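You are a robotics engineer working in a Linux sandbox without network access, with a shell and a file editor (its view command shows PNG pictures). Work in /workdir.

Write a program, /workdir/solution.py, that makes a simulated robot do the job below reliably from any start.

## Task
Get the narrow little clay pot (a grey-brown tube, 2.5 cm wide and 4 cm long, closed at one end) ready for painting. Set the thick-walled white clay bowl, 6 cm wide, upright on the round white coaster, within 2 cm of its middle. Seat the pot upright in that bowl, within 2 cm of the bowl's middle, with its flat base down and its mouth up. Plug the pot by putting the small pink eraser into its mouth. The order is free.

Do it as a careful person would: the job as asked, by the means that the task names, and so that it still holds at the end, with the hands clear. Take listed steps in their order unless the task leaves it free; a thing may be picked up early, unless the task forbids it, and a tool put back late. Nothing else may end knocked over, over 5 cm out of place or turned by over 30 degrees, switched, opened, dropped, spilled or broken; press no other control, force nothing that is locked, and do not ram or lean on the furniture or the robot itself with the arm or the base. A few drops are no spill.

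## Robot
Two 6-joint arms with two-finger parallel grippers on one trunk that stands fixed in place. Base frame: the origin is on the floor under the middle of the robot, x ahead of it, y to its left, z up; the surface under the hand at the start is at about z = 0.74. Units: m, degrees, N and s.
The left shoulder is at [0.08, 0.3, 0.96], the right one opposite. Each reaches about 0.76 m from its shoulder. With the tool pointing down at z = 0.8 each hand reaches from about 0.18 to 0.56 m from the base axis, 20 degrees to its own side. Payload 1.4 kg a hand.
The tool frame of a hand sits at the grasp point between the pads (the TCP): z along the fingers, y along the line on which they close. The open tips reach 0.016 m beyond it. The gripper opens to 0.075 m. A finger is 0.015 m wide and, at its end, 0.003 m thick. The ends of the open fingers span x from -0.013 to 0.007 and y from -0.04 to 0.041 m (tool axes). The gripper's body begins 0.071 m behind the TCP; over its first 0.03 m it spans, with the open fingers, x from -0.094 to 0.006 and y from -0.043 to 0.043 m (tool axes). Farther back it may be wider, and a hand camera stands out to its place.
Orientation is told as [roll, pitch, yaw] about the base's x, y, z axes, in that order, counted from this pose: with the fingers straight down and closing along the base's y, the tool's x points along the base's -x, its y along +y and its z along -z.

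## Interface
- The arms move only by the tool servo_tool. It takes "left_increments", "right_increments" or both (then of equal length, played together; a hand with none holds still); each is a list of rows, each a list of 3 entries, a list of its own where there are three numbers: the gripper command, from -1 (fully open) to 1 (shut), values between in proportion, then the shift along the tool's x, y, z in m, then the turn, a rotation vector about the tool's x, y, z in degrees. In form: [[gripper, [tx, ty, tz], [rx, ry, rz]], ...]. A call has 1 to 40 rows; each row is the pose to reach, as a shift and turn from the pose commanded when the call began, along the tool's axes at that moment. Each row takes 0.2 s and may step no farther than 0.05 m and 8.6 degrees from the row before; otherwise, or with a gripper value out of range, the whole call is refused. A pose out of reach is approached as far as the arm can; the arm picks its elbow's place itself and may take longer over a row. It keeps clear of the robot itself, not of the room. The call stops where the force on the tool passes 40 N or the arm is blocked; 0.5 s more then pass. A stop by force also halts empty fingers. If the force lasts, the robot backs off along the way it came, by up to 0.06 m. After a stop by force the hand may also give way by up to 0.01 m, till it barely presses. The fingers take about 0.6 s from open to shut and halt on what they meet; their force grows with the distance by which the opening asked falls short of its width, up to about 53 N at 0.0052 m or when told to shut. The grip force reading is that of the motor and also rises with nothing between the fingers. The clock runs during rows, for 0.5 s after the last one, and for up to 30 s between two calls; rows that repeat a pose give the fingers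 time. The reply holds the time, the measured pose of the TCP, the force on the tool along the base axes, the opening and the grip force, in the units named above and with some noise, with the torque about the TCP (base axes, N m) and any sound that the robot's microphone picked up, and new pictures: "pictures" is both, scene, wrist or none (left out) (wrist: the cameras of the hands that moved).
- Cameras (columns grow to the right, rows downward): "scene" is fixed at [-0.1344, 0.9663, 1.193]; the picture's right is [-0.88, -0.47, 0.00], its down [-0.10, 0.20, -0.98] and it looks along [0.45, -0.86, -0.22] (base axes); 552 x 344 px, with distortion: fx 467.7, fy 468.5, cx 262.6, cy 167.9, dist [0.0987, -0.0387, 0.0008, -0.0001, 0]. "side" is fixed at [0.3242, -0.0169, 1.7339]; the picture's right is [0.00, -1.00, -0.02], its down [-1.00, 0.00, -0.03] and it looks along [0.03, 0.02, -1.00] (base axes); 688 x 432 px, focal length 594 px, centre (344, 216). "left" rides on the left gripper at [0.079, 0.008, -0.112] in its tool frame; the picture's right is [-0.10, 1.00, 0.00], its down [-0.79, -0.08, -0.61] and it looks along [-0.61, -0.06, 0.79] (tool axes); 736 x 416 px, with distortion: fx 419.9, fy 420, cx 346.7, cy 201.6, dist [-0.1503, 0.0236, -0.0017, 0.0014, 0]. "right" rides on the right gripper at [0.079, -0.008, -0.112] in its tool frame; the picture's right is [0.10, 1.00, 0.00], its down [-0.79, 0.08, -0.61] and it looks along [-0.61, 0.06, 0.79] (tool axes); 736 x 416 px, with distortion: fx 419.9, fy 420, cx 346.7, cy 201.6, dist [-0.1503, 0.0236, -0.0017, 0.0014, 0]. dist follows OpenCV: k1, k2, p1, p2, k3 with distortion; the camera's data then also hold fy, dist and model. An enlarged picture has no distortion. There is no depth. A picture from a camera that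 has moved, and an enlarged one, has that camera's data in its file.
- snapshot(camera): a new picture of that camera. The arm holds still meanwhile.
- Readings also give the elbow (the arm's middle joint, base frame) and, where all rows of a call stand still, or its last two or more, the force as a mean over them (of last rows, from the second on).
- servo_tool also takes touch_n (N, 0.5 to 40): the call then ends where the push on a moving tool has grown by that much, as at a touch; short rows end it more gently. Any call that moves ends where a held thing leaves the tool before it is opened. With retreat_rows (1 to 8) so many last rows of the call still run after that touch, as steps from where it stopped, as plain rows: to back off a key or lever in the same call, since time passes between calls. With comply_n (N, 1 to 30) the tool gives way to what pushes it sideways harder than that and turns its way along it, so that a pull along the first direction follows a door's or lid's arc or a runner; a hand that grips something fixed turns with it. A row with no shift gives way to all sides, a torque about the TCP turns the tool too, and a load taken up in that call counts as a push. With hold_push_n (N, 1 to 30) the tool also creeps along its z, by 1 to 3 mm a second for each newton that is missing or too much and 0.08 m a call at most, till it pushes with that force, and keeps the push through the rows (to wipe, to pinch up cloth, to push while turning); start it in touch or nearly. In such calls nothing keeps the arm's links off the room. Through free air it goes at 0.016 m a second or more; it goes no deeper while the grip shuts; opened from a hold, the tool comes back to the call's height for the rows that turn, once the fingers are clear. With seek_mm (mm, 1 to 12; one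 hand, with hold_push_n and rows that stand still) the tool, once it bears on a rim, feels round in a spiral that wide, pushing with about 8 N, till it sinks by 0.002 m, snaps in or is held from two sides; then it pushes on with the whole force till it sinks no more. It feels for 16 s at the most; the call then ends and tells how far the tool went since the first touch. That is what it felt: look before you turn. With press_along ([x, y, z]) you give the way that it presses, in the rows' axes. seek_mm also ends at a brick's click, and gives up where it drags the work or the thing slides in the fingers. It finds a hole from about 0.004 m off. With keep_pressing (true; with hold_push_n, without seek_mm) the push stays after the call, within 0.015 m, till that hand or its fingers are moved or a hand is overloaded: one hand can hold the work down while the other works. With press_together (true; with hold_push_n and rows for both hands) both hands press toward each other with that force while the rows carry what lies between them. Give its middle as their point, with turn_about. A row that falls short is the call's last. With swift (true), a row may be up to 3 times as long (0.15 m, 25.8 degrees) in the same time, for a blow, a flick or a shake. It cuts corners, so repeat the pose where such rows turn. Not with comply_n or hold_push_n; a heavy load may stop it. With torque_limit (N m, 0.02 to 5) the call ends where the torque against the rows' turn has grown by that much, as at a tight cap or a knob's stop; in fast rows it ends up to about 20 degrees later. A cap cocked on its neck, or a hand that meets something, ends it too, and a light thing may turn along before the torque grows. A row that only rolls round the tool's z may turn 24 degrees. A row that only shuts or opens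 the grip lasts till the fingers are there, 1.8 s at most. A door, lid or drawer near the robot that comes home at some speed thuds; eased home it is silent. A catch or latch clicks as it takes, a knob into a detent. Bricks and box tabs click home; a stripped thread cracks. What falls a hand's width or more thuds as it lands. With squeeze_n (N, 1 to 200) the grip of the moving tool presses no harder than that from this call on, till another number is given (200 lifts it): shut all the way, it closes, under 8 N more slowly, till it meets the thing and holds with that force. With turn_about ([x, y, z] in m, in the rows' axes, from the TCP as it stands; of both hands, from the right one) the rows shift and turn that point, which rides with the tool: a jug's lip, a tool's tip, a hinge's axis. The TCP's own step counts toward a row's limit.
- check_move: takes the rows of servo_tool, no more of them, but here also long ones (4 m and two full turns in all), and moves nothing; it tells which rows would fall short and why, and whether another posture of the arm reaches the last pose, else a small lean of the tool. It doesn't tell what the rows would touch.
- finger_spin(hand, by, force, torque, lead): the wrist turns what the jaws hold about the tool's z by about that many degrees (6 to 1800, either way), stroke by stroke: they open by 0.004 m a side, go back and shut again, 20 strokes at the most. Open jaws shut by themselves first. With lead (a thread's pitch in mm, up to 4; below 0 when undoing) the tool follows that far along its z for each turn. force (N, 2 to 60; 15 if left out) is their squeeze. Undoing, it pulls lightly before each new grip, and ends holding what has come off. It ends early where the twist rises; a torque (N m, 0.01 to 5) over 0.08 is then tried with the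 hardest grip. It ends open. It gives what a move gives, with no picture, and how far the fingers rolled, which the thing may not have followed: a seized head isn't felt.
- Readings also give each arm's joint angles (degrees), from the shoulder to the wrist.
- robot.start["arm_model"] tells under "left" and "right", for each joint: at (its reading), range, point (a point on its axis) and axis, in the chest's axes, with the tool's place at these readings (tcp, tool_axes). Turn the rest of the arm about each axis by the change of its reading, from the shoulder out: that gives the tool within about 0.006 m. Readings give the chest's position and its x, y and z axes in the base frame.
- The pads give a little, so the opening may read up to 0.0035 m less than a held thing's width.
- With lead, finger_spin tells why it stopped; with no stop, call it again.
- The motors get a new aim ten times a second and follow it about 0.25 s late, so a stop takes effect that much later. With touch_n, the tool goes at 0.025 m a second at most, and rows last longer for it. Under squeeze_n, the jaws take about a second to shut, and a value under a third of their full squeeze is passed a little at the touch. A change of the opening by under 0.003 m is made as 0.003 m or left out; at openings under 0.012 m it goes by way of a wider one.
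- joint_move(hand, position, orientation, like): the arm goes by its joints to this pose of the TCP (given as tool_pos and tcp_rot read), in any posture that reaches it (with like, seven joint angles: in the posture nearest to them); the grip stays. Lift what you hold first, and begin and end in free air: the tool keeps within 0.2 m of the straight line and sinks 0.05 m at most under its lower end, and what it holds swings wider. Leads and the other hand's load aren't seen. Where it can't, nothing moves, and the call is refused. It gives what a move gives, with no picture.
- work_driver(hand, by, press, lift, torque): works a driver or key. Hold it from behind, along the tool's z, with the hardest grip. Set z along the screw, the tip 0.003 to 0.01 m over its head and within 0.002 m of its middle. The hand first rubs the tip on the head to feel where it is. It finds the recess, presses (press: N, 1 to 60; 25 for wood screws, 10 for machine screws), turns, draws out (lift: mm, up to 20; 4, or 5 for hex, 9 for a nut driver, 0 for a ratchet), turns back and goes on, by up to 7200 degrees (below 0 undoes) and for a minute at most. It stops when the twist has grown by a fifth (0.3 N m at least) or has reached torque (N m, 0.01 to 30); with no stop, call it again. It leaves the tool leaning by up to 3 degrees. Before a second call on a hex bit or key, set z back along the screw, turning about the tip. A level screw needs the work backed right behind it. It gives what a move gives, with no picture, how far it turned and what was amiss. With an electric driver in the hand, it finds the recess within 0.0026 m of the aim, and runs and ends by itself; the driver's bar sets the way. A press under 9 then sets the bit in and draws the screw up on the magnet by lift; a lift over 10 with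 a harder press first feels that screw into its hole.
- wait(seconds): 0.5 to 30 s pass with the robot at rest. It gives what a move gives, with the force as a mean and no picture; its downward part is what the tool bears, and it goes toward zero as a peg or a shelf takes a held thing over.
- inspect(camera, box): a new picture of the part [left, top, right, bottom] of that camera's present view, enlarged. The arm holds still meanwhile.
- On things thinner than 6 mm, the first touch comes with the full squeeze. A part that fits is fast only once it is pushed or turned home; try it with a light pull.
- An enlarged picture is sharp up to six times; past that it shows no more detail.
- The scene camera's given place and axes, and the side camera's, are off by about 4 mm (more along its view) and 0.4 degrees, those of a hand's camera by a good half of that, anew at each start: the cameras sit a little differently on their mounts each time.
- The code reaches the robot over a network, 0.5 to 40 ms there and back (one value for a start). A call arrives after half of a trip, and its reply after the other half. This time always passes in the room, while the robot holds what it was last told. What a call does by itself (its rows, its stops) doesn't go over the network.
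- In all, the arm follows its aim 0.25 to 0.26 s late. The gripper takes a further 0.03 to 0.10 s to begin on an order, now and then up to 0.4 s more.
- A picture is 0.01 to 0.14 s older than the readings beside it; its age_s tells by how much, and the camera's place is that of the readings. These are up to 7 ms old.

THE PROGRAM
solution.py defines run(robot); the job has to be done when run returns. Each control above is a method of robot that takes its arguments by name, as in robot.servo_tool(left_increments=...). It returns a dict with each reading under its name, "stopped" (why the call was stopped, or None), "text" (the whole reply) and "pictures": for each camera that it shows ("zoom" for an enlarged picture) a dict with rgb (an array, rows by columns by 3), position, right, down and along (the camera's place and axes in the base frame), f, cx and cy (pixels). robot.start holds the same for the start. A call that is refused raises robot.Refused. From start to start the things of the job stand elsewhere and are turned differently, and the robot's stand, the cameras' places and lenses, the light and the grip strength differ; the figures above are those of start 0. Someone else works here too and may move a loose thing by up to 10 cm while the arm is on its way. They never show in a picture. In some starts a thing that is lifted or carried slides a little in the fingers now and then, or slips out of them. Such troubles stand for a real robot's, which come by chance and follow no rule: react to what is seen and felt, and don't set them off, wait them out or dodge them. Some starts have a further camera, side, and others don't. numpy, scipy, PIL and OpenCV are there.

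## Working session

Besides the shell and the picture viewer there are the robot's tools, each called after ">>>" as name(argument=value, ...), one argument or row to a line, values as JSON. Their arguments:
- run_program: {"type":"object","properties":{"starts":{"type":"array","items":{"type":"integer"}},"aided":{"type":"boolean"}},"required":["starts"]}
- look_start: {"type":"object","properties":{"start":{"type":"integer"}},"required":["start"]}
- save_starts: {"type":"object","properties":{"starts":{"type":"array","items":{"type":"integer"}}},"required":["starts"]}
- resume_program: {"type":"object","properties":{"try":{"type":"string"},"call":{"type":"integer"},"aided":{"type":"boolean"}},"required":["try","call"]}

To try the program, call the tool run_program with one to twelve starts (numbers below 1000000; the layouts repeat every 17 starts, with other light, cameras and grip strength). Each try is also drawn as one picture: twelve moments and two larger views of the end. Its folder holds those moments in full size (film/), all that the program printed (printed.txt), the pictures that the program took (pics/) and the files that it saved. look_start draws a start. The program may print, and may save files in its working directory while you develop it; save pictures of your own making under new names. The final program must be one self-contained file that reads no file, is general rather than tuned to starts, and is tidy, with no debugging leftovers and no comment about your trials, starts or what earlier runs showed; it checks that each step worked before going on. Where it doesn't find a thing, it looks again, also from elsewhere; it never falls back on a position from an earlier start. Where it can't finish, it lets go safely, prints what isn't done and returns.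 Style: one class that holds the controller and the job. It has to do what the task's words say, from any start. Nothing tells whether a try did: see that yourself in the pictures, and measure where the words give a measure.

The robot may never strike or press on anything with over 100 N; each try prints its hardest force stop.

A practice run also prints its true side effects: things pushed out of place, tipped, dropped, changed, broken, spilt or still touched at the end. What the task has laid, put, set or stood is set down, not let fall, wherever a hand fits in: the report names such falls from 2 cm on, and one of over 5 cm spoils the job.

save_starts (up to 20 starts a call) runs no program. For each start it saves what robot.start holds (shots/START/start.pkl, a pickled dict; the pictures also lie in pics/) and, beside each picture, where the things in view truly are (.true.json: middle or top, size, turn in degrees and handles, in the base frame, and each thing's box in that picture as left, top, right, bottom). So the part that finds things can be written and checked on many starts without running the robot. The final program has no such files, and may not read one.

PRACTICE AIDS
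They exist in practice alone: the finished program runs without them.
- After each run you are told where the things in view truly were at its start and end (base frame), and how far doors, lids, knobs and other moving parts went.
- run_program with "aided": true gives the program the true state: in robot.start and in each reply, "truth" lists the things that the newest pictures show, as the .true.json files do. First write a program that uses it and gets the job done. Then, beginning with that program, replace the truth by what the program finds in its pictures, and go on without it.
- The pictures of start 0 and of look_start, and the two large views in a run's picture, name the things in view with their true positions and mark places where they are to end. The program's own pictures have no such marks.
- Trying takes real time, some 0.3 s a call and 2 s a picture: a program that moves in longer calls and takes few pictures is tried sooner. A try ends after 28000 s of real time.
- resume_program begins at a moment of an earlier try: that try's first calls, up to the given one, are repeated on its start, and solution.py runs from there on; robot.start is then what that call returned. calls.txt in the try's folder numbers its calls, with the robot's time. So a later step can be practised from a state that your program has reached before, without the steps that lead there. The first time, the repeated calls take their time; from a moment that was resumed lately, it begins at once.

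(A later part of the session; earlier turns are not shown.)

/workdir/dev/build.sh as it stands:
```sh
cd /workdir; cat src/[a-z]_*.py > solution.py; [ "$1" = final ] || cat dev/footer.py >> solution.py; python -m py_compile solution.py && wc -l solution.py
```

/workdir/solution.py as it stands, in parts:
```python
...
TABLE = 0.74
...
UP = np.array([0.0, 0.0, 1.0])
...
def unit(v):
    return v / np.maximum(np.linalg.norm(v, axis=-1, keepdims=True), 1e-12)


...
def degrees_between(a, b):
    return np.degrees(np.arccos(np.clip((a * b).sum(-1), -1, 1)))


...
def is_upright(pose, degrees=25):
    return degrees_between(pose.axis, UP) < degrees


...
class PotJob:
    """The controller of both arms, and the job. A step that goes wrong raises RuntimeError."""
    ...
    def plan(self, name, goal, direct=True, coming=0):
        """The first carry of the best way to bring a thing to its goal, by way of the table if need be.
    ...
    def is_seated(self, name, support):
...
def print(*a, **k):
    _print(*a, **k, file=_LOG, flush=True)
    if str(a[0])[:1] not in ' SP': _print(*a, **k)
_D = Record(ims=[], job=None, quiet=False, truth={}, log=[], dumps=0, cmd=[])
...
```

>>> run_program(
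  starts=[26,33,19,12],
  aided=true,
)

```text
start 26: the program ran to its end; ended at 1384 s after 999 calls; force stops 0; side effects: none; picture: runs/026_start26/film.png
truly, at the start (base frame, m): clay pinch bowl middle [0.628, 0.062, 0.751], turned 96.0 degrees; round clay coaster middle [0.554, -0.102, 0.744], turned -14.0 degrees; tall clay pot middle [0.561, -0.172, 0.76], turned -71.0 degrees; pink eraser middle [0.59, 0.122, 0.753], turned 179.0 degrees; sanding sponge middle [0.543, 0.223, 0.753]; terracotta clay pack middle [0.56, -0.25, 0.755], turned -90.0 degrees; yellow slip cup middle [0.635, -0.271, 0.756], turned -90.0 degrees; emery cloth middle [0.641, 0.3, 0.743], its own corners [[0.591, 0.326, 0.755], [0.547, 0.254, 0.744], [0.758, 0.287, 0.745], [0.724, 0.334, 0.74]], 100% lying open; front end flap middle [0.668, -0.391, 0.892], turned to 22.0 degrees (shut -90.0, open 22.0); round sponge middle [0.583, -0.501, 0.754]; paper towel middle [0.606, 0.096, 0.74], its own corners [[0.533, 0.175, 0.74], [0.541, -0.008, 0.74], [0.696, 0.004, 0.74], [0.66, 0.216, 0.74]], 100% lying open; lump of soft clay middle [0.52, 0.585, 0.766]; pink sponge middle [0.7, 0.385, 0.756]; canvas board middle [0.545, 0.58, 0.746], turned -90.0 degrees; clay stopper middle [0.561, 0.023, 0.748], turned -90.0 degrees; clay pack middle [0.728, -0.384, 0.774], turned -85.0 degrees
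truly, at the end (base frame, m): clay pinch bowl middle [0.56, -0.099, 0.757], turned 106.0 degrees; round clay coaster middle [0.559, -0.1, 0.744], turned -11.0 degrees; tall clay pot middle [0.562, -0.099, 0.777], turned -162.0 degrees; pink eraser middle [0.564, -0.097, 0.789], turned 92.0 degrees; clay coil middle [0.658, -0.059, 0.745], turned -132.0 degrees; small clay dish middle [0.61, -0.003, 0.747], turned -90.0 degrees; clay stopper middle [0.561, 0.023, 0.748], turned -90.0 degrees; steel pottery rib middle [0.675, -0.089, 0.741], turned -90.0 degrees; terracotta clay pack middle [0.56, -0.25, 0.755], turned -90.0 degrees; toothpick middle [0.665, -0.007, 0.742], turned -168.0 degrees; paper towel middle [0.612, 0.036, 0.741], its own corners [[0.529, 0.17, 0.74], [0.552, -0.138, 0.74], [0.731, -0.057, 0.74], [0.692, 0.181, 0.741]], 100% lying open; paper towel middle [0.606, 0.096, 0.74], its own corners [[0.533, 0.175, 0.74], [0.541, -0.008, 0.74], [0.696, 0.004, 0.74], [0.66, 0.216, 0.74]], 100% lying open; sanding sponge middle [0.543, 0.223, 0.753]; yellow slip cup middle [0.635, -0.271, 0.756], turned -90.0 degrees; clay crumb middle [0.767, -0.138, 0.742], turned -90.0 degrees; clay crumb middle [0.766, -0.147, 0.743], turned -50.0 degrees
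truly, parts that move: front end flap turns from -90 (shut) to 22 (open) degrees: 22 at the start, 22 to 22 on the way, 22 at the end; near side flap turns from -90 (shut) to 78 (open) degrees: 78 at the start, 78 to 78 on the way, 78 at the end
Traceback (most recent call last):
  File "solution.py", line 2027, in run
    try: _run(_Robot(robot))
         ~~~~^^^^^^^^^^^^^^^
  File "solution.py", line 1911, in run
    PotJob(robot).run()
    ~~~~~~~~~~~~~~~~~^^
  File "solution.py", line 1901, in run
    if self.attempt(self.work):
       ~~~~~~~~~~~~^^^^^^^^^^^
  File "solution.py", line 1892, in attempt
    step(*arguments)
    ~~~~^^^^^^^^^^^^
  File "solution.py", line 1880, in work
    self.put()
    ~~~~~~~~^^
  File "solution.py", line 2044, in _put
    if _E.k: print('SEATEXP', _E.plan[_E.k - 1], _D.truth['pot']['tilt'], 'est %.1f' % degrees_between(J.things[name].axis, UP))
                              ~~~~~~~^^^^^^^^^^
IndexError: list index out of range

time 1486 cpu 505

start 33: the program ran to its end; ended at 1533 s after 1016 calls; force stops 0; side effects: none; picture: runs/026_start33/film.png
truly, at the start (base frame, m): clay pinch bowl middle [0.507, 0.167, 0.751], turned 39.0 degrees; round clay coaster middle [0.535, -0.026, 0.744], turned 88.0 degrees; tall clay pot middle [0.507, -0.097, 0.753], turned -169.0 degrees; pink eraser middle [0.622, 0.086, 0.753], turned -3.0 degrees; sanding sponge middle [0.493, 0.273, 0.753]; terracotta clay pack middle [0.51, -0.2, 0.755], turned -90.0 degrees; front end flap middle [0.618, -0.341, 0.892], turned to 22.0 degrees (shut -90.0, open 22.0); emery cloth middle [0.591, 0.35, 0.743], its own corners [[0.541, 0.376, 0.755], [0.497, 0.304, 0.744], [0.708, 0.337, 0.745], [0.674, 0.384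, 0.74]], 100% lying open; round sponge middle [0.533, -0.451, 0.754]; yellow slip cup middle [0.585, -0.221, 0.756], turned -90.0 degrees; paper towel middle [0.556, 0.146, 0.74], its own corners [[0.483, 0.225, 0.74], [0.491, 0.042, 0.74], [0.646, 0.054, 0.74], [0.61, 0.266, 0.74]], 100% lying open; clay stopper middle [0.511, 0.073, 0.748], turned -90.0 degrees; clay pack middle [0.678, -0.334, 0.774], turned -85.0 degrees; pink sponge middle [0.65, 0.435, 0.756]; paper towel middle [0.562, 0.086, 0.741], its own corners [[0.478, 0.22, 0.741], [0.502, -0.088, 0.74], [0.681, -0.007, 0.74], [0.642, 0.231, 0.741]], 100% lying open; small clay dish middle [0.56, 0.047, 0.747], turned -90.0 degrees
truly, at the end (base frame, m): clay pinch bowl middle [0.54, -0.043, 0.757], turned -5.0 degrees; round clay coaster middle [0.536, -0.031, 0.744], turned 86.0 degrees; tall clay pot middle [0.539, -0.043, 0.778], turned 37.0 degrees; pink eraser middle [0.538, -0.043, 0.792], turned 93.0 degrees; sanding sponge middle [0.493, 0.273, 0.753]; front end flap middle [0.618, -0.341, 0.892], turned to 22.0 degrees (shut -90.0, open 22.0); terracotta clay pack middle [0.51, -0.2, 0.755], turned -90.0 degrees; round sponge middle [0.533, -0.451, 0.754]; emery cloth middle [0.591, 0.35, 0.743], its own corners [[0.541, 0.376, 0.755], [0.497, 0.304, 0.744], [0.708, 0.337, 0.745], [0.674, 0.384, 0.74]], 100% lying open; yellow slip cup middle [0.585, -0.221, 0.756], turned -90.0 degrees; paper towel middle [0.556, 0.146, 0.74], its own corners [[0.483, 0.225, 0.74], [0.491, 0.042, 0.74], [0.646, 0.054, 0.74], [0.609, 0.266, 0.74]], 100% lying open; lump of soft clay middle [0.47, 0.635, 0.766]; clay stopper middle [0.511, 0.073, 0.748], turned -90.0 degrees; pink sponge middle [0.65,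 0.435, 0.756]; canvas board middle [0.495, 0.63, 0.746], turned -90.0 degrees; clay pack middle [0.678, -0.334, 0.774], turned -85.0 degrees
truly, parts that move: front end flap turns from -90 (shut) to 22 (open) degrees: 22 at the start, 22 to 22 on the way, 22 at the end; near side flap turns from -90 (shut) to 78 (open) degrees: 78 at the start, 78 to 78 on the way, 78 at the end; far side flap turns from -90 (shut) to 26 (open) degrees: 26 at the start, 26 to 26 on the way, 26 at the end
Trouble: the pot slipped from the fingers
Trouble: the bowl slipped from the fingers
Done.
time 1683 cpu 606

start 19: the program ran to its end; ended at 1402 s after 983 calls; force stops 0; side effects: none; picture: runs/026_start19/film.png
truly, at the start (base frame, m): clay pinch bowl middle [0.517, 0.112, 0.751], turned -90.0 degrees; round clay coaster middle [0.545, -0.015, 0.744], turned -90.0 degrees; tall clay pot middle [0.508, -0.097, 0.753], turned -170.0 degrees; pink eraser middle [0.585, 0.14, 0.753], turned -91.0 degrees; sanding sponge middle [0.493, 0.273, 0.753]; terracotta clay pack middle [0.51, -0.2, 0.755], turned -90.0 degrees; front end flap middle [0.618, -0.341, 0.892], turned to 22.0 degrees (shut -90.0, open 22.0); round sponge middle [0.533, -0.451, 0.754]; emery cloth middle [0.591, 0.35, 0.743], its own corners [[0.541, 0.376, 0.755], [0.497, 0.304, 0.744], [0.708, 0.337, 0.745], [0.674, 0.384, 0.74]], 100% lying open; yellow slip cup middle [0.585, -0.221, 0.756], turned -90.0 degrees; paper towel middle [0.556, 0.146, 0.74], its own corners [[0.483, 0.225, 0.74], [0.491, 0.042, 0.74], [0.646, 0.054, 0.74], [0.61, 0.266, 0.74]], 100% lying open; clay stopper middle [0.511, 0.073, 0.748], turned -90.0 degrees; clay pack middle [0.678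, -0.334, 0.774], turned -85.0 degrees; paper towel middle [0.562, 0.086, 0.741], its own corners [[0.479, 0.22, 0.74], [0.502, -0.088, 0.74], [0.681, -0.007, 0.74], [0.642, 0.231, 0.741]], 100% lying open; pink sponge middle [0.65, 0.435, 0.756]; small clay dish middle [0.56, 0.047, 0.747], turned -90.0 degrees
truly, at the end (base frame, m): clay pinch bowl middle [0.537, -0.023, 0.757], turned -58.0 degrees; round clay coaster middle [0.543, -0.018, 0.744], turned -87.0 degrees; tall clay pot middle [0.535, -0.021, 0.778], turned 52.0 degrees; pink eraser middle [0.535, -0.02, 0.793], turned 54.0 degrees; sanding sponge middle [0.493, 0.273, 0.753]; front end flap middle [0.618, -0.341, 0.892], turned to 22.0 degrees (shut -90.0, open 22.0); terracotta clay pack middle [0.51, -0.2, 0.755], turned -90.0 degrees; round sponge middle [0.533, -0.451, 0.754]; emery cloth middle [0.591, 0.35, 0.743], its own corners [[0.541, 0.376, 0.755], [0.497, 0.304, 0.744], [0.708, 0.337, 0.745], [0.674, 0.384, 0.74]], 100% lying open; yellow slip cup middle [0.585, -0.221, 0.756], turned -90.0 degrees; paper towel middle [0.556, 0.146, 0.74], its own corners [[0.483, 0.225, 0.74], [0.49, 0.042, 0.74], [0.646, 0.054, 0.74], [0.61, 0.266, 0.74]], 100% lying open; clay stopper middle [0.511, 0.073, 0.748], turned -90.0 degrees; lump of soft clay middle [0.47, 0.635, 0.766]; pink sponge middle [0.65, 0.435, 0.756]; clay pack middle [0.678, -0.334, 0.774], turned -85.0 degrees; canvas board middle [0.495, 0.63, 0.746], turned -90.0 degrees
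truly, parts that move: front end flap turns from -90 (shut) to 22 (open) degrees: 22 at the start, 22 to 22 on the way, 22 at the end; near side flap turns from -90 (shut) to 78 (open) degrees: 78 at the start, 78 to 78 on the way, 78 at the end; far side flap turns from -90 (shut) to 26 (open) degrees: 26 at the start, 26 to 26 on the way, 26 at the end
Done.
time 1505 cpu 511

start 12: the program ran to its end; ended at 1293 s after 945 calls; force stops 0; side effects: none; picture: runs/026_start12/film.png
truly, at the start (base frame, m): clay pinch bowl middle [0.448, 0.234, 0.751], turned 69.0 degrees; round clay coaster middle [0.438, 0.06, 0.744], turned 42.0 degrees; tall clay pot middle [0.469, 0.003, 0.752], turned -5.0 degrees; pink eraser middle [0.58, 0.168, 0.753], turned -56.0 degrees; sanding sponge middle [0.443, 0.373, 0.753]; round sponge middle [0.483, -0.351, 0.754]; front end flap middle [0.568, -0.241, 0.892], turned to 22.0 degrees (shut -90.0, open 22.0); paper towel middle [0.506, 0.246, 0.74], its own corners [[0.433, 0.325, 0.74], [0.441, 0.142, 0.74], [0.596, 0.154, 0.74], [0.56, 0.366, 0.74]], 100% lying open; clay stopper middle [0.461, 0.173, 0.748], turned -90.0 degrees; paper towel middle [0.512, 0.186, 0.741], its own corners [[0.428, 0.32, 0.74], [0.452, 0.012, 0.74], [0.631, 0.093, 0.74], [0.592, 0.331, 0.741]], 100% lying open; small clay dish middle [0.51, 0.147, 0.747], turned -90.0 degrees; emery cloth middle [0.541, 0.45, 0.743], its own corners [[0.491, 0.476, 0.755], [0.447, 0.404, 0.744], [0.658, 0.437, 0.745], [0.624, 0.484, 0.74]], 100% lying open; terracotta clay pack middle [0.46, -0.1, 0.755], turned -90.0 degrees; steel modelling tool middle [0.606, 0.231, 0.743], turned 91.0 degrees; yellow slip cup middle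 [0.535, -0.121, 0.756], turned -90.0 degrees; clay pack middle [0.628, -0.234, 0.774], turned -85.0 degrees
truly, at the end (base frame, m): clay pinch bowl middle [0.438, 0.05, 0.757], turned 0.0 degrees; round clay coaster middle [0.438, 0.058, 0.744], turned 42.0 degrees; tall clay pot middle [0.438, 0.047, 0.777], turned 70.0 degrees; pink eraser middle [0.439, 0.044, 0.792], turned 90.0 degrees; sanding sponge middle [0.443, 0.373, 0.753]; round sponge middle [0.483, -0.351, 0.754]; front end flap middle [0.568, -0.241, 0.892], turned to 22.0 degrees (shut -90.0, open 22.0); paper towel middle [0.508, 0.245, 0.74], its own corners [[0.436, 0.325, 0.74], [0.441, 0.142, 0.74], [0.597, 0.152, 0.74], [0.563, 0.364, 0.74]], 100% lying open; clay stopper middle [0.462, 0.172, 0.748], turned -90.0 degrees; emery cloth middle [0.541, 0.45, 0.743], its own corners [[0.491, 0.476, 0.755], [0.447, 0.404, 0.744], [0.658, 0.437, 0.745], [0.624, 0.484, 0.74]], 100% lying open; paper towel middle [0.513, 0.186, 0.741], its own corners [[0.431, 0.32, 0.74], [0.452, 0.012, 0.74], [0.631, 0.091, 0.74], [0.594, 0.329, 0.741]], 100% lying open; small clay dish middle [0.511, 0.147, 0.747], turned -90.0 degrees; terracotta clay pack middle [0.46, -0.1, 0.755], turned -90.0 degrees; steel modelling tool middle [0.606, 0.231, 0.743], turned 91.0 degrees; yellow slip cup middle [0.535, -0.121, 0.756], turned -90.0 degrees; clay pack middle [0.628, -0.234, 0.774], turned -85.0 degrees
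truly, parts that move: front end flap turns from -90 (shut) to 22 (open) degrees: 22 at the start, 22 to 22 on the way, 22 at the end; far side flap turns from -90 (shut) to 26 (open) degrees: 26 at the start, 26 to 26 on the way, 26 at the end; near side flap turns from -90 (shut) to 78 (open) degrees: 78 at the start, 78 to 78 on the way, 78 at the end
Done.
time 1420 cpu 510
```

```bash
cd /workdir; for r in runs/026_*; do echo $r; grep -E "SEAT|Trouble" $r/log.txt | cut -c1-170; done; cat runs/026_*/log.txt | grep SEATEXP | awk '{k=$2 $3; n[k]++; if ($4<6.5) g[k]++; s[k]=s[k]" "$4} END {for (k in n) print k, g[k]+0 "/" n[k], s[k]}'
```

```text
runs/026_start12
 SEAT used [0. 0. 0.] base [99.3 10.1 12.9] lean [-29.  -49.3] true tilt 89 bowl yaw 69.0
 SEAT used [0. 0. 0.] base [-0.1 -0.   9.7] lean [-3.4 -3.6] true tilt 6 bowl yaw -1.0
 SEAT used [ 3.  -0.6  1. ] base [-0.4  1.   9.6] lean [ 1.2 -9.1] true tilt 11 bowl yaw -1.0
SEATEXP (3, 1.0) 11 est 9.2
 SEAT used [-0. -4.  1.] base [-2.  -0.9 11. ] lean [ 1.3 -1.4] true tilt 3 bowl yaw -1.0
SEATEXP (4, 1.0) 3 est 1.9
 SEAT used [-0. -4.  2.] base [-1.4  0.6  9.3] lean [ 5.5 -7.5] true tilt 10 bowl yaw -1.0
SEATEXP (4, 2.0) 10 est 9.3
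 SEAT used [ 0.5 -3.   2. ] base [-1.5  0.2  9.3] lean [ 5.5 -7. ] true tilt 10 bowl yaw -1.0
SEATEXP (3, 2.0) 10 est 8.9
 SEAT used [ 0.6 -5.   2. ] base [-1.   0.1  9.6] lean [ 4.6 -7.8] true tilt 10 bowl yaw -1.0
SEATEXP (5, 2.0) 10 est 9.1
 SEAT used [ 0.5 -3.   1. ] base [-2.2  0.5 10.1] lean [ 6.5 -8.1] true tilt 11 bowl yaw -1.0
SEATEXP (3, 1.0) 11 est 10.5
 SEAT used [-0.2 -4.   1. ] base [-2.1  0.1  9.7] lean [ 7.1 -6.6] true tilt 10 bowl yaw -1.0
SEATEXP (4, 1.0) 10 est 9.7
 SEAT used [ 0.2 -4.   2. ] base [-1.9 -0.4  9.5] lean [ 7.3 -5.4] true tilt 10 bowl yaw -1.0
SEATEXP (4, 2.0) 10 est 9.1
 SEAT used [ 0.5 -3.   2. ] base [-1.9 -0.1  9.4] lean [ 7.8 -5.6] true tilt 10 bowl yaw -1.0
SEATEXP (3, 2.0) 10 est 9.7
 SEAT used [ 1.3 -4.8  2. ] base [-1.5 -0.2  9.4] lean [ 5.7 -7.7] true tilt 10 bowl yaw -1.0
SEATEXP (5, 2.0) 10 est 9.6
 SEAT used [ 0.3 -3.   1. ] base [-2.   1.  10.3] lean [ 7.1 -7.8] true tilt 10 bowl yaw -1.0
SEATEXP (3, 1.0) 10 est 10.7
 SEAT used [ 0.7 -3.9  1. ] base [-0.4 -1.   9.9] lean [ 2.6 -0.5] true tilt 4 bowl yaw -1.0
SEATEXP (4, 1.0) 4 est 2.6
 SEAT used [ 0.7 -3.9  2. ] base [-1.7  0.5  9.8] lean [ 5.5 -9.4] true tilt 11 bowl yaw -1.0
SEATEXP (4, 2.0) 11 est 10.9
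 SEAT used [ 0. -3.  2.] base [-1.8  0.2  9.3] lean [ 8.  -6.2] true tilt 10 bowl yaw -1.0
SEATEXP (3, 2.0) 10 est 10.2
 SEAT used [ 1.8 -4.7  2. ] base [-0.6 -0.2  9.6] lean [ 3.4 -9.2] true tilt 11 bowl yaw 0.0
SEATEXP (5, 2.0) 11 est 9.9
runs/026_start19
 SEAT used [0. 0. 0.] base [-0.1  0.8 10.3] lean [-5.1 -7.8] true tilt 11 bowl yaw -60.0
 SEAT used [-2.1 -2.1  1. ] base [-0.7  0.3 10.3] lean [-6.8 -6.4] true tilt 11 bowl yaw -59.0
SEATEXP (3, 1.0) 11 est 9.4
 SEAT used [-3.4 -2.1  1. ] base [-2.1 -0.2 10.6] lean [ 1.3 -0.3] true tilt 1 bowl yaw -59.0
SEATEXP (4, 1.0) 1 est 1.3
 SEAT used [-3.4 -2.1  2. ] base [-0.9 -0.7 10.5] lean [-4.2 -9.6] true tilt 10 bowl yaw -59.0
SEATEXP (4, 2.0) 10 est 10.5
 SEAT used [-1.5 -2.6  2. ] base [-0.9  0.9  9.8] lean [-4.7 -9.3] true tilt 11 bowl yaw -60.0
SEATEXP (3, 2.0) 11 est 10.5
 SEAT used [-3.8 -3.3  2. ] base [-2.1 -2.  10.4] lean [2.1 4. ] true tilt 3 bowl yaw -60.0
SEATEXP (5, 2.0) 3 est 4.5
 SEAT used [-2.3 -2.   1. ] base [-2.1 -0.  10.8] lean [ 1.6 -0.9] true tilt 2 bowl yaw -60.0
SEATEXP (3, 1.0) 2 est 1.9
 SEAT used [-3.  -2.6  1. ] base [-0.5 -1.1 10.4] lean [-6.7 -8.4] true tilt 12 bowl yaw -60.0
SEATEXP (4, 1.0) 12 est 10.9
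 SEAT used [-2.3 -3.3  2. ] base [-1.2  0.7 10.2] lean [-5.  -8.8] true tilt 11 bowl yaw -59.0
SEATEXP (4, 2.0) 11 est 10.2
 SEAT used [-2.4 -1.8  2. ] base [-0.8  0.2 10.2] lean [ -1.9 -10.7] true tilt 11 bowl yaw -58.0
SEATEXP (3, 2.0) 11 est 11.0
 SEAT used [-2.  -4.6  2. ] base [-0.8 -0.8 10.6] lean [ 1.7 -0.3] true tilt 1 bowl yaw -58.0
SEATEXP (5, 2.0) 1 est 1.8
 SEAT used [-1.2 -2.7  1. ] base [-0.4 -0.3  9.9] lean [-4.3 -9.4] true tilt 11 bowl yaw -58.0
SEATEXP (3, 1.0) 11 est 10.3
 SEAT used [-1.9 -3.5  1. ] base [ 0.  -0.1  9.7] lean [-7.1 -6. ] true tilt 10 bowl yaw -57.0
SEATEXP (4, 1.0) 10 est 9.3
 SEAT used [-3.  -2.7  2. ] base [-2.  -1.4 10.2] lean [0.7 0.8] true tilt 1 bowl yaw -57.0
SEATEXP (4, 2.0) 1 est 1.1
 SEAT used [-2.2 -2.   2. ] base [-2.  -1.4 10.1] lean [0.5 0.6] true tilt 0 bowl yaw -57.0
SEATEXP (3, 2.0) 0 est 0.8
 SEAT used [-3.7 -3.3  2. ] base [-1.7 -1.3 10.4] lean [-0.4  3.7] true tilt 4 bowl yaw -58.0
SEATEXP (5, 2.0) 4 est 3.8
runs/026_start26
 SEAT used [0. 0. 0.] base [-0.6  0.  10.4] lean [ 9.4 -7.3] true tilt 13 bowl yaw 79.0
 SEAT used [ 2.2 -2.1  1. ] base [-0.9 -3.3 10.2] lean [10.9  6.1] true tilt 12 bowl yaw 79.0
SEATEXP (3, 1.0) 12 est 12.6
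 SEAT used [ 3.5 -2.   1. ] base [-1.  -2.4  9.9] lean [9.2 6.5] true tilt 10 bowl yaw 81.0
SEATEXP (4, 1.0) 10 est 11.3
 SEAT used [ 3.9 -0.8  2. ] base [-0.3 -1.4 10.2] lean [2.2 2.9] true tilt 3 bowl yaw 81.0
SEATEXP (4, 2.0) 3 est 3.7
 SEAT used [ 2.9 -0.6  2. ] base [ 1.4 -1.6 11.2] lean [-0.8  0.9] true tilt 1 bowl yaw 82.0
SEATEXP (3, 2.0) 1 est 1.2
 SEAT used [ 4.9 -1.   2. ] base [-0.7 -2.7 10.1] lean [10.  5.] true tilt 11 bowl yaw 83.0
SEATEXP (5, 2.0) 11 est 11.3
 SEAT used [ 2.7 -1.2  1. ] base [-0.5 -1.1 10.6] lean [2.8 2.5] true tilt 3 bowl yaw 83.0
SEATEXP (3, 1.0) 3 est 3.8
 SEAT used [ 3.7 -1.6  1. ] base [-0.8 -2.4 10.2] lean [9.9 5.4] true tilt 11 bowl yaw 84.0
SEATEXP (4, 1.0) 11 est 11.3
 SEAT used [ 3.8 -1.2  2. ] base [-0.7 -2.  10.4] lean [4.6 4. ] true tilt 5 bowl yaw 84.0
SEATEXP (4, 2.0) 5 est 6.1
 SEAT used [ 2.9 -0.9  2. ] base [-0.5 -1.8 10.4] lean [8.7 3.7] true tilt 10 bowl yaw 84.0
SEATEXP (3, 2.0) 10 est 9.5
 SEAT used [ 4.8 -1.4  2. ] base [-0.7 -2.3 10.3] lean [9.3 4.7] true tilt 10 bowl yaw 85.0
SEATEXP (5, 2.0) 10 est 10.5
 SEAT used [ 2.8 -1.   1. ] base [-1.1 -1.7 10.2] lean [9.5 3.7] true tilt 10 bowl yaw 84.0
SEATEXP (3, 1.0) 10 est 10.2
 SEAT used [ 3.9 -1.   1. ] base [-1.  -1.9 10.2] lean [9.6 3.1] true tilt 10 bowl yaw 84.0
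SEATEXP (4, 1.0) 10 est 10.2
 SEAT used [ 3.7 -1.6  2. ] base [-0.9 -2.5 10.2] lean [9.2 5.5] true tilt 10 bowl yaw 85.0
SEATEXP (4, 2.0) 10 est 10.8
 SEAT used [ 2.8 -1.   2. ] base [-0.3 -1.1 11. ] lean [ 3.4 -2.8] true tilt 5 bowl yaw 84.0
SEATEXP (3, 2.0) 5 est 4.5
 SEAT used [ 4.7 -1.7  2. ] base [-0.7 -2.5 10.4] lean [9.1 6.1] true tilt 10 bowl yaw 85.0
SEATEXP (5, 2.0) 10 est 11.0
 SEAT used [ 2.9 -0.8  0. ] base [ 0.  -1.9 10.1] lean [7.9 7.9] true tilt 11 bowl yaw 106.0
    if _E.k: print('SEATEXP', _E.plan[_E.k - 1], _D.truth['pot']['tilt'], 'est %.1f' % degrees_between(J.things[name].axis, UP))
runs/026_start33
Trouble: the pot slipped from the fingers
Trouble: the bowl slipped from the fingers
 SEAT used [0. 0. 0.] base [-0.6 -0.6 11. ] lean [0.2 0.4] true tilt 1 bowl yaw -3.0
 SEAT used [ 3.  -0.6  1. ] base [-1.   0.4 10.5] lean [ 4.8 -8.3] true tilt 10 bowl yaw -3.0
SEATEXP (3, 1.0) 10 est 9.6
 SEAT used [ 0.9 -3.9  1. ] base [-0.9  0.3  9.3] lean [ 3.1 -9.9] true tilt 11 bowl yaw -4.0
SEATEXP (4, 1.0) 11 est 10.4
 SEAT used [ 0.1 -4.   2. ] base [-2.1 -0.4 10.2] lean [ 7.  -7.8] true tilt 10 bowl yaw -4.0
SEATEXP (4, 2.0) 10 est 10.5
 SEAT used [ 0.1 -3.   2. ] base [-1.8  0.4  9.8] lean [ 6.  -9.2] true tilt 11 bowl yaw -4.0
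SEATEXP (3, 2.0) 11 est 11.1
 SEAT used [ 0.2 -5.   2. ] base [-1.3 -2.7 10.8] lean [ 1.6 -0.4] true tilt 2 bowl yaw -4.0
SEATEXP (5, 2.0) 2 est 1.6
 SEAT used [ 0.1 -3.   1. ] base [-0.5 -2.7 10.5] lean [2.9 0.9] true tilt 3 bowl yaw -4.0
SEATEXP (3, 1.0) 3 est 3.1
 SEAT used [ 0.1 -4.   1. ] base [-0.9 -1.2 11.2] lean [2.1 1.8] true tilt 2 bowl yaw -4.0
SEATEXP (4, 1.0) 2 est 2.8
 SEAT used [ 0.1 -4.   2. ] base [-0.3 -0.3 11. ] lean [ 0.6 -0.8] true tilt 1 bowl yaw -4.0
SEATEXP (4, 2.0) 1 est 1.0
 SEAT used [ 0.1 -3.   2. ] base [-0.4 -3.6 10.4] lean [1.3 1.8] true tilt 1 bowl yaw -5.0
SEATEXP (3, 2.0) 1 est 2.2
 SEAT used [ 0.2 -5.   2. ] base [-0.3 -1.5 11.2] lean [-1.3  3. ] true tilt 3 bowl yaw -4.0
SEATEXP (5, 2.0) 3 est 3.3
 SEAT used [ 0.1 -3.   1. ] base [-0.5 -3.3 10.5] lean [1.5 1. ] true tilt 1 bowl yaw -4.0
SEATEXP (3, 1.0) 1 est 1.8
 SEAT used [ 0.1 -4.   1. ] base [-0.8 -4.1  9.9] lean [ 3.8 -0.7] true tilt 3 bowl yaw -5.0
SEATEXP (4, 1.0) 3 est 3.9
 SEAT used [ 0.1 -4.   2. ] base [-0.  -3.6  9.9] lean [-0.9 -0. ] true tilt 2 bowl yaw -5.0
SEATEXP (4, 2.0) 2 est 0.9
 SEAT used [ 0.1 -3.   2. ] base [-0.9 -1.1 10.8] lean [ 0.5 -0.8] true tilt 1 bowl yaw -5.0
SEATEXP (3, 2.0) 1 est 1.0
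 SEAT used [ 0.2 -5.   2. ] base [-1.5 -4.7 10.4] lean [0.3 1. ] true tilt 1 bowl yaw -5.0
SEATEXP (5, 2.0) 1 est 1.1
(5,2.0) 6/12  10 10 11 3 1 4 11 10 10 2 3 1
(4,1.0) 5/12  3 10 4 1 12 10 10 11 10 11 2 3
(4,2.0) 5/12  10 10 11 10 11 1 3 5 10 10 1 2
(3,1.0) 4/12  11 11 10 11 2 11 12 3 10 10 3 1
(3,2.0) 5/12  10 10 10 11 11 0 1 10 5 11 1 1
_E.k:print('SEATEXP', 0/1  _E.plan[_E.k
```

```bash
cd /workdir; cat > dev/exp9.py <<'EOF'


# ======== experiment: repeated seating
MOST_STEPS = 80
_E = Record(k=0, base=np.zeros(3), dir=None, plan=[(1.5, 0), (2.3, 0), (3.1, 0), (2.3, -1), (3.1, -1), (-2, 0)] * 3)
_put0 = PotJob.put
def _put(J):
    name = J.held.name
    _put0(J)
    if name == 'plugged pot' and J.things.get(name) is not None and J.things[name].p[2] > TABLE + .01 and J.is_seated('bowl', 'coaster'):
        pot = J.things[name]
        if 0 < _E.k <= len(_E.plan): print('SEATEXP', _E.plan[_E.k - 1], _D.truth['pot']['tilt'], 'est %.1f' % degrees_between(pot.axis, UP))
        if not is_upright(pot, 7): _E.dir = unit(pot.axis * [1, 1, 0]); _E.base = (pot.p - J.things['bowl'].p) * [1, 1, 0]
        if _E.dir is None:
            J.level_offset = np.r_[np.random.normal(size=2) * .001, 0]
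            return
        if _E.k < len(_E.plan):
            a, b = _E.plan[_E.k]; J.level_offset = _E.base + (a * _E.dir + b * UP) / 1000
        _E.k += 1
PotJob.put = _put
_seated0 = PotJob.is_seated
PotJob.is_seated = lambda J, n, s: _seated0(J, n, s) and (s != 'bowl' or _E.k > len(_E.plan))
EOF
sh dev/build.sh; cat dev/exp9.py >> solution.py; python -m py_compile solution.py
```

```text
2033 solution.py
```

>>> run_program(
  starts=[26,20,19,12,15,8],
  aided=true,
)

```text
start 26: the simulator could not run this start; take another

start 20: the simulator could not run this start; take another

start 19: the simulator could not run this start; take another

start 12: the program did not end by itself; ended at 875 s after 686 calls; force stops 0; side effects: none; picture: runs/027_start12/film.png
truly, at the start (base frame, m): clay pinch bowl middle [0.448, 0.234, 0.751], turned 69.0 degrees; round clay coaster middle [0.438, 0.06, 0.744], turned 42.0 degrees; tall clay pot middle [0.469, 0.003, 0.752], turned -5.0 degrees; pink eraser middle [0.58, 0.168, 0.753], turned -56.0 degrees; sanding sponge middle [0.443, 0.373, 0.753]; round sponge middle [0.483, -0.351, 0.754]; front end flap middle [0.568, -0.241, 0.892], turned to 22.0 degrees (shut -90.0, open 22.0); paper towel middle [0.506, 0.246, 0.74], its own corners [[0.433, 0.325, 0.74], [0.441, 0.142, 0.74], [0.596, 0.154, 0.74], [0.56, 0.366, 0.74]], 100% lying open; clay stopper middle [0.461, 0.173, 0.748], turned -90.0 degrees; paper towel middle [0.512, 0.186, 0.741], its own corners [[0.428, 0.32, 0.74], [0.452, 0.012, 0.74], [0.631, 0.093, 0.74], [0.592, 0.331, 0.741]], 100% lying open; small clay dish middle [0.51, 0.147, 0.747], turned -90.0 degrees; emery cloth middle [0.541,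 0.45, 0.743], its own corners [[0.491, 0.476, 0.755], [0.447, 0.404, 0.744], [0.658, 0.437, 0.745], [0.624, 0.484, 0.74]], 100% lying open; terracotta clay pack middle [0.46, -0.1, 0.755], turned -90.0 degrees; steel modelling tool middle [0.606, 0.231, 0.743], turned 91.0 degrees; yellow slip cup middle [0.535, -0.121, 0.756], turned -90.0 degrees; clay pack middle [0.628, -0.234, 0.774], turned -85.0 degrees
truly, at the end (base frame, m): clay pinch bowl middle [0.438, 0.059, 0.757], turned -2.0 degrees; round clay coaster middle [0.438, 0.059, 0.744], turned 41.0 degrees; tall clay pot middle [0.444, 0.054, 0.774], turned -91.0 degrees; pink eraser middle [0.449, 0.043, 0.781], turned -20.0 degrees; front end flap middle [0.568, -0.241, 0.892], turned to 22.0 degrees (shut -90.0, open 22.0); far side flap middle [0.708, -0.307, 0.894], turned to 26.0 degrees (shut -90.0, open 26.0); clay pack middle [0.628, -0.234, 0.774], turned -85.0 degrees; round sponge middle [0.483, -0.351, 0.754]; paper towel middle [0.509, 0.245, 0.74], its own corners [[0.436, 0.325, 0.74], [0.442, 0.142, 0.74], [0.598, 0.152, 0.74], [0.563, 0.364, 0.74]], 100% lying open; near side flap middle [0.689, -0.126, 0.871], turned to 78.0 degrees (shut -90.0, open 78.0); steel modelling tool middle [0.606, 0.231, 0.743], turned 91.0 degrees; paper towel middle [0.514, 0.186, 0.741], its own corners [[0.432, 0.32, 0.74], [0.452, 0.012, 0.74], [0.631, 0.091, 0.74], [0.595, 0.329, 0.741]], 100% lying open; clay stopper middle [0.462, 0.173, 0.748], turned -91.0 degrees; sanding sponge middle [0.443, 0.373, 0.753]; small clay dish middle [0.512, 0.147, 0.747], turned -91.0 degrees; cardboard box middle [0.699, -0.227, 0.802], turned -84.0 degrees
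truly, parts that move: front end flap turns from -90 (shut) to 22 (open) degrees: 22 at the start, 22 to 22 on the way, 22 at the end; far side flap turns from -90 (shut) to 26 (open) degrees: 26 at the start, 26 to 26 on the way, 26 at the end; near side flap turns from -90 (shut) to 78 (open) degrees: 78 at the start, 78 to 78 on the way, 78 at the end
Trouble: the bowl slipped from the fingers
Trouble: the plugged pot did not stay in place

start 15: the simulator could not run this start; take another

start 8: the simulator could not run this start; take another
```

```bash
cd /workdir; df -h /workdir /tmp; du -sh runs; ls runs | tail; ls runs/027_start12 | head -20; tail -5 runs/027_start12/calls.txt; cat runs/027_start12/printed.txt | tail; free -g; grep -E "SEAT|Trouble" runs/027_start12/log.txt | cut -c1-170
```

```text
Filesystem      Size  Used Avail Use% Mounted on
/dev/vda        252G  8.3G   73G  11% /
/dev/vda        252G  8.3G   73G  11% /
6.3G	runs
026_start12
026_start19
026_start26
026_start33
027_start12
027_start15
027_start19
027_start20
027_start26
027_start8
calls.txt
film
film.png
log.txt
pics
printed.txt
relief0.png
relief1.png
solution.py
state0.pkl
state1.pkl
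682 872.7 s snapshot
683 872.7 s snapshot
684 874.9 s servo_tool
685 874.9 s snapshot
686 874.9 s snapshot
Trouble: the bowl slipped from the fingers
Trouble: the plugged pot did not stay in place
               total        used        free      shared  buff/cache   available
Mem:               3           0           3           0           0           3
Swap:              0           0           0
Trouble: the bowl slipped from the fingers
 SEAT used [0. 0. 0.] base [-0.7  0.4 10.6] lean [ 2.2 -4.7] true tilt 5 bowl yaw -1.0
 SEAT used [ 0. -0.  0.] base [-2.1  0.5  9.3] lean [ 7.  -6.3] true tilt 10 bowl yaw -1.0
 SEAT used [-1.  -0.5  0. ] base [-1.8  0.3  9. ] lean [ 5.8 -6.2] true tilt 10 bowl yaw -1.0
SEATEXP (1.5, 0) 10 est 8.5
 SEAT used [-0.3 -1.4  0. ] base [-1.5  0.5  9.2] lean [ 5.6 -7.2] true tilt 10 bowl yaw -1.0
SEATEXP (2.3, 0) 10 est 9.2
 SEAT used [ 0.4 -2.   0. ] base [-0.5  0.1 10.5] lean [ 0.9 -3.5] true tilt 3 bowl yaw -1.0
SEATEXP (3.1, 0) 3 est 3.6
 SEAT used [-0.  -1.3 -1. ] base [-1.1  0.  10.4] lean [ 1.4 -0.9] true tilt 2 bowl yaw -1.0
SEATEXP (2.3, -1) 2 est 1.6
 SEAT used [ 0.4 -2.  -1. ] base [-0.1  0.8 10.3] lean [-0.1 -5.7] true tilt 5 bowl yaw -2.0
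SEATEXP (3.1, -1) 5 est 5.7
 SEAT used [-2.7  2.1  0. ] base [-0.8  1.3  9.1] lean [ 3.7 -9.4] true tilt 11 bowl yaw -2.0
SEATEXP (-2, 0) 11 est 10.2
Trouble: the plugged pot did not stay in place
```

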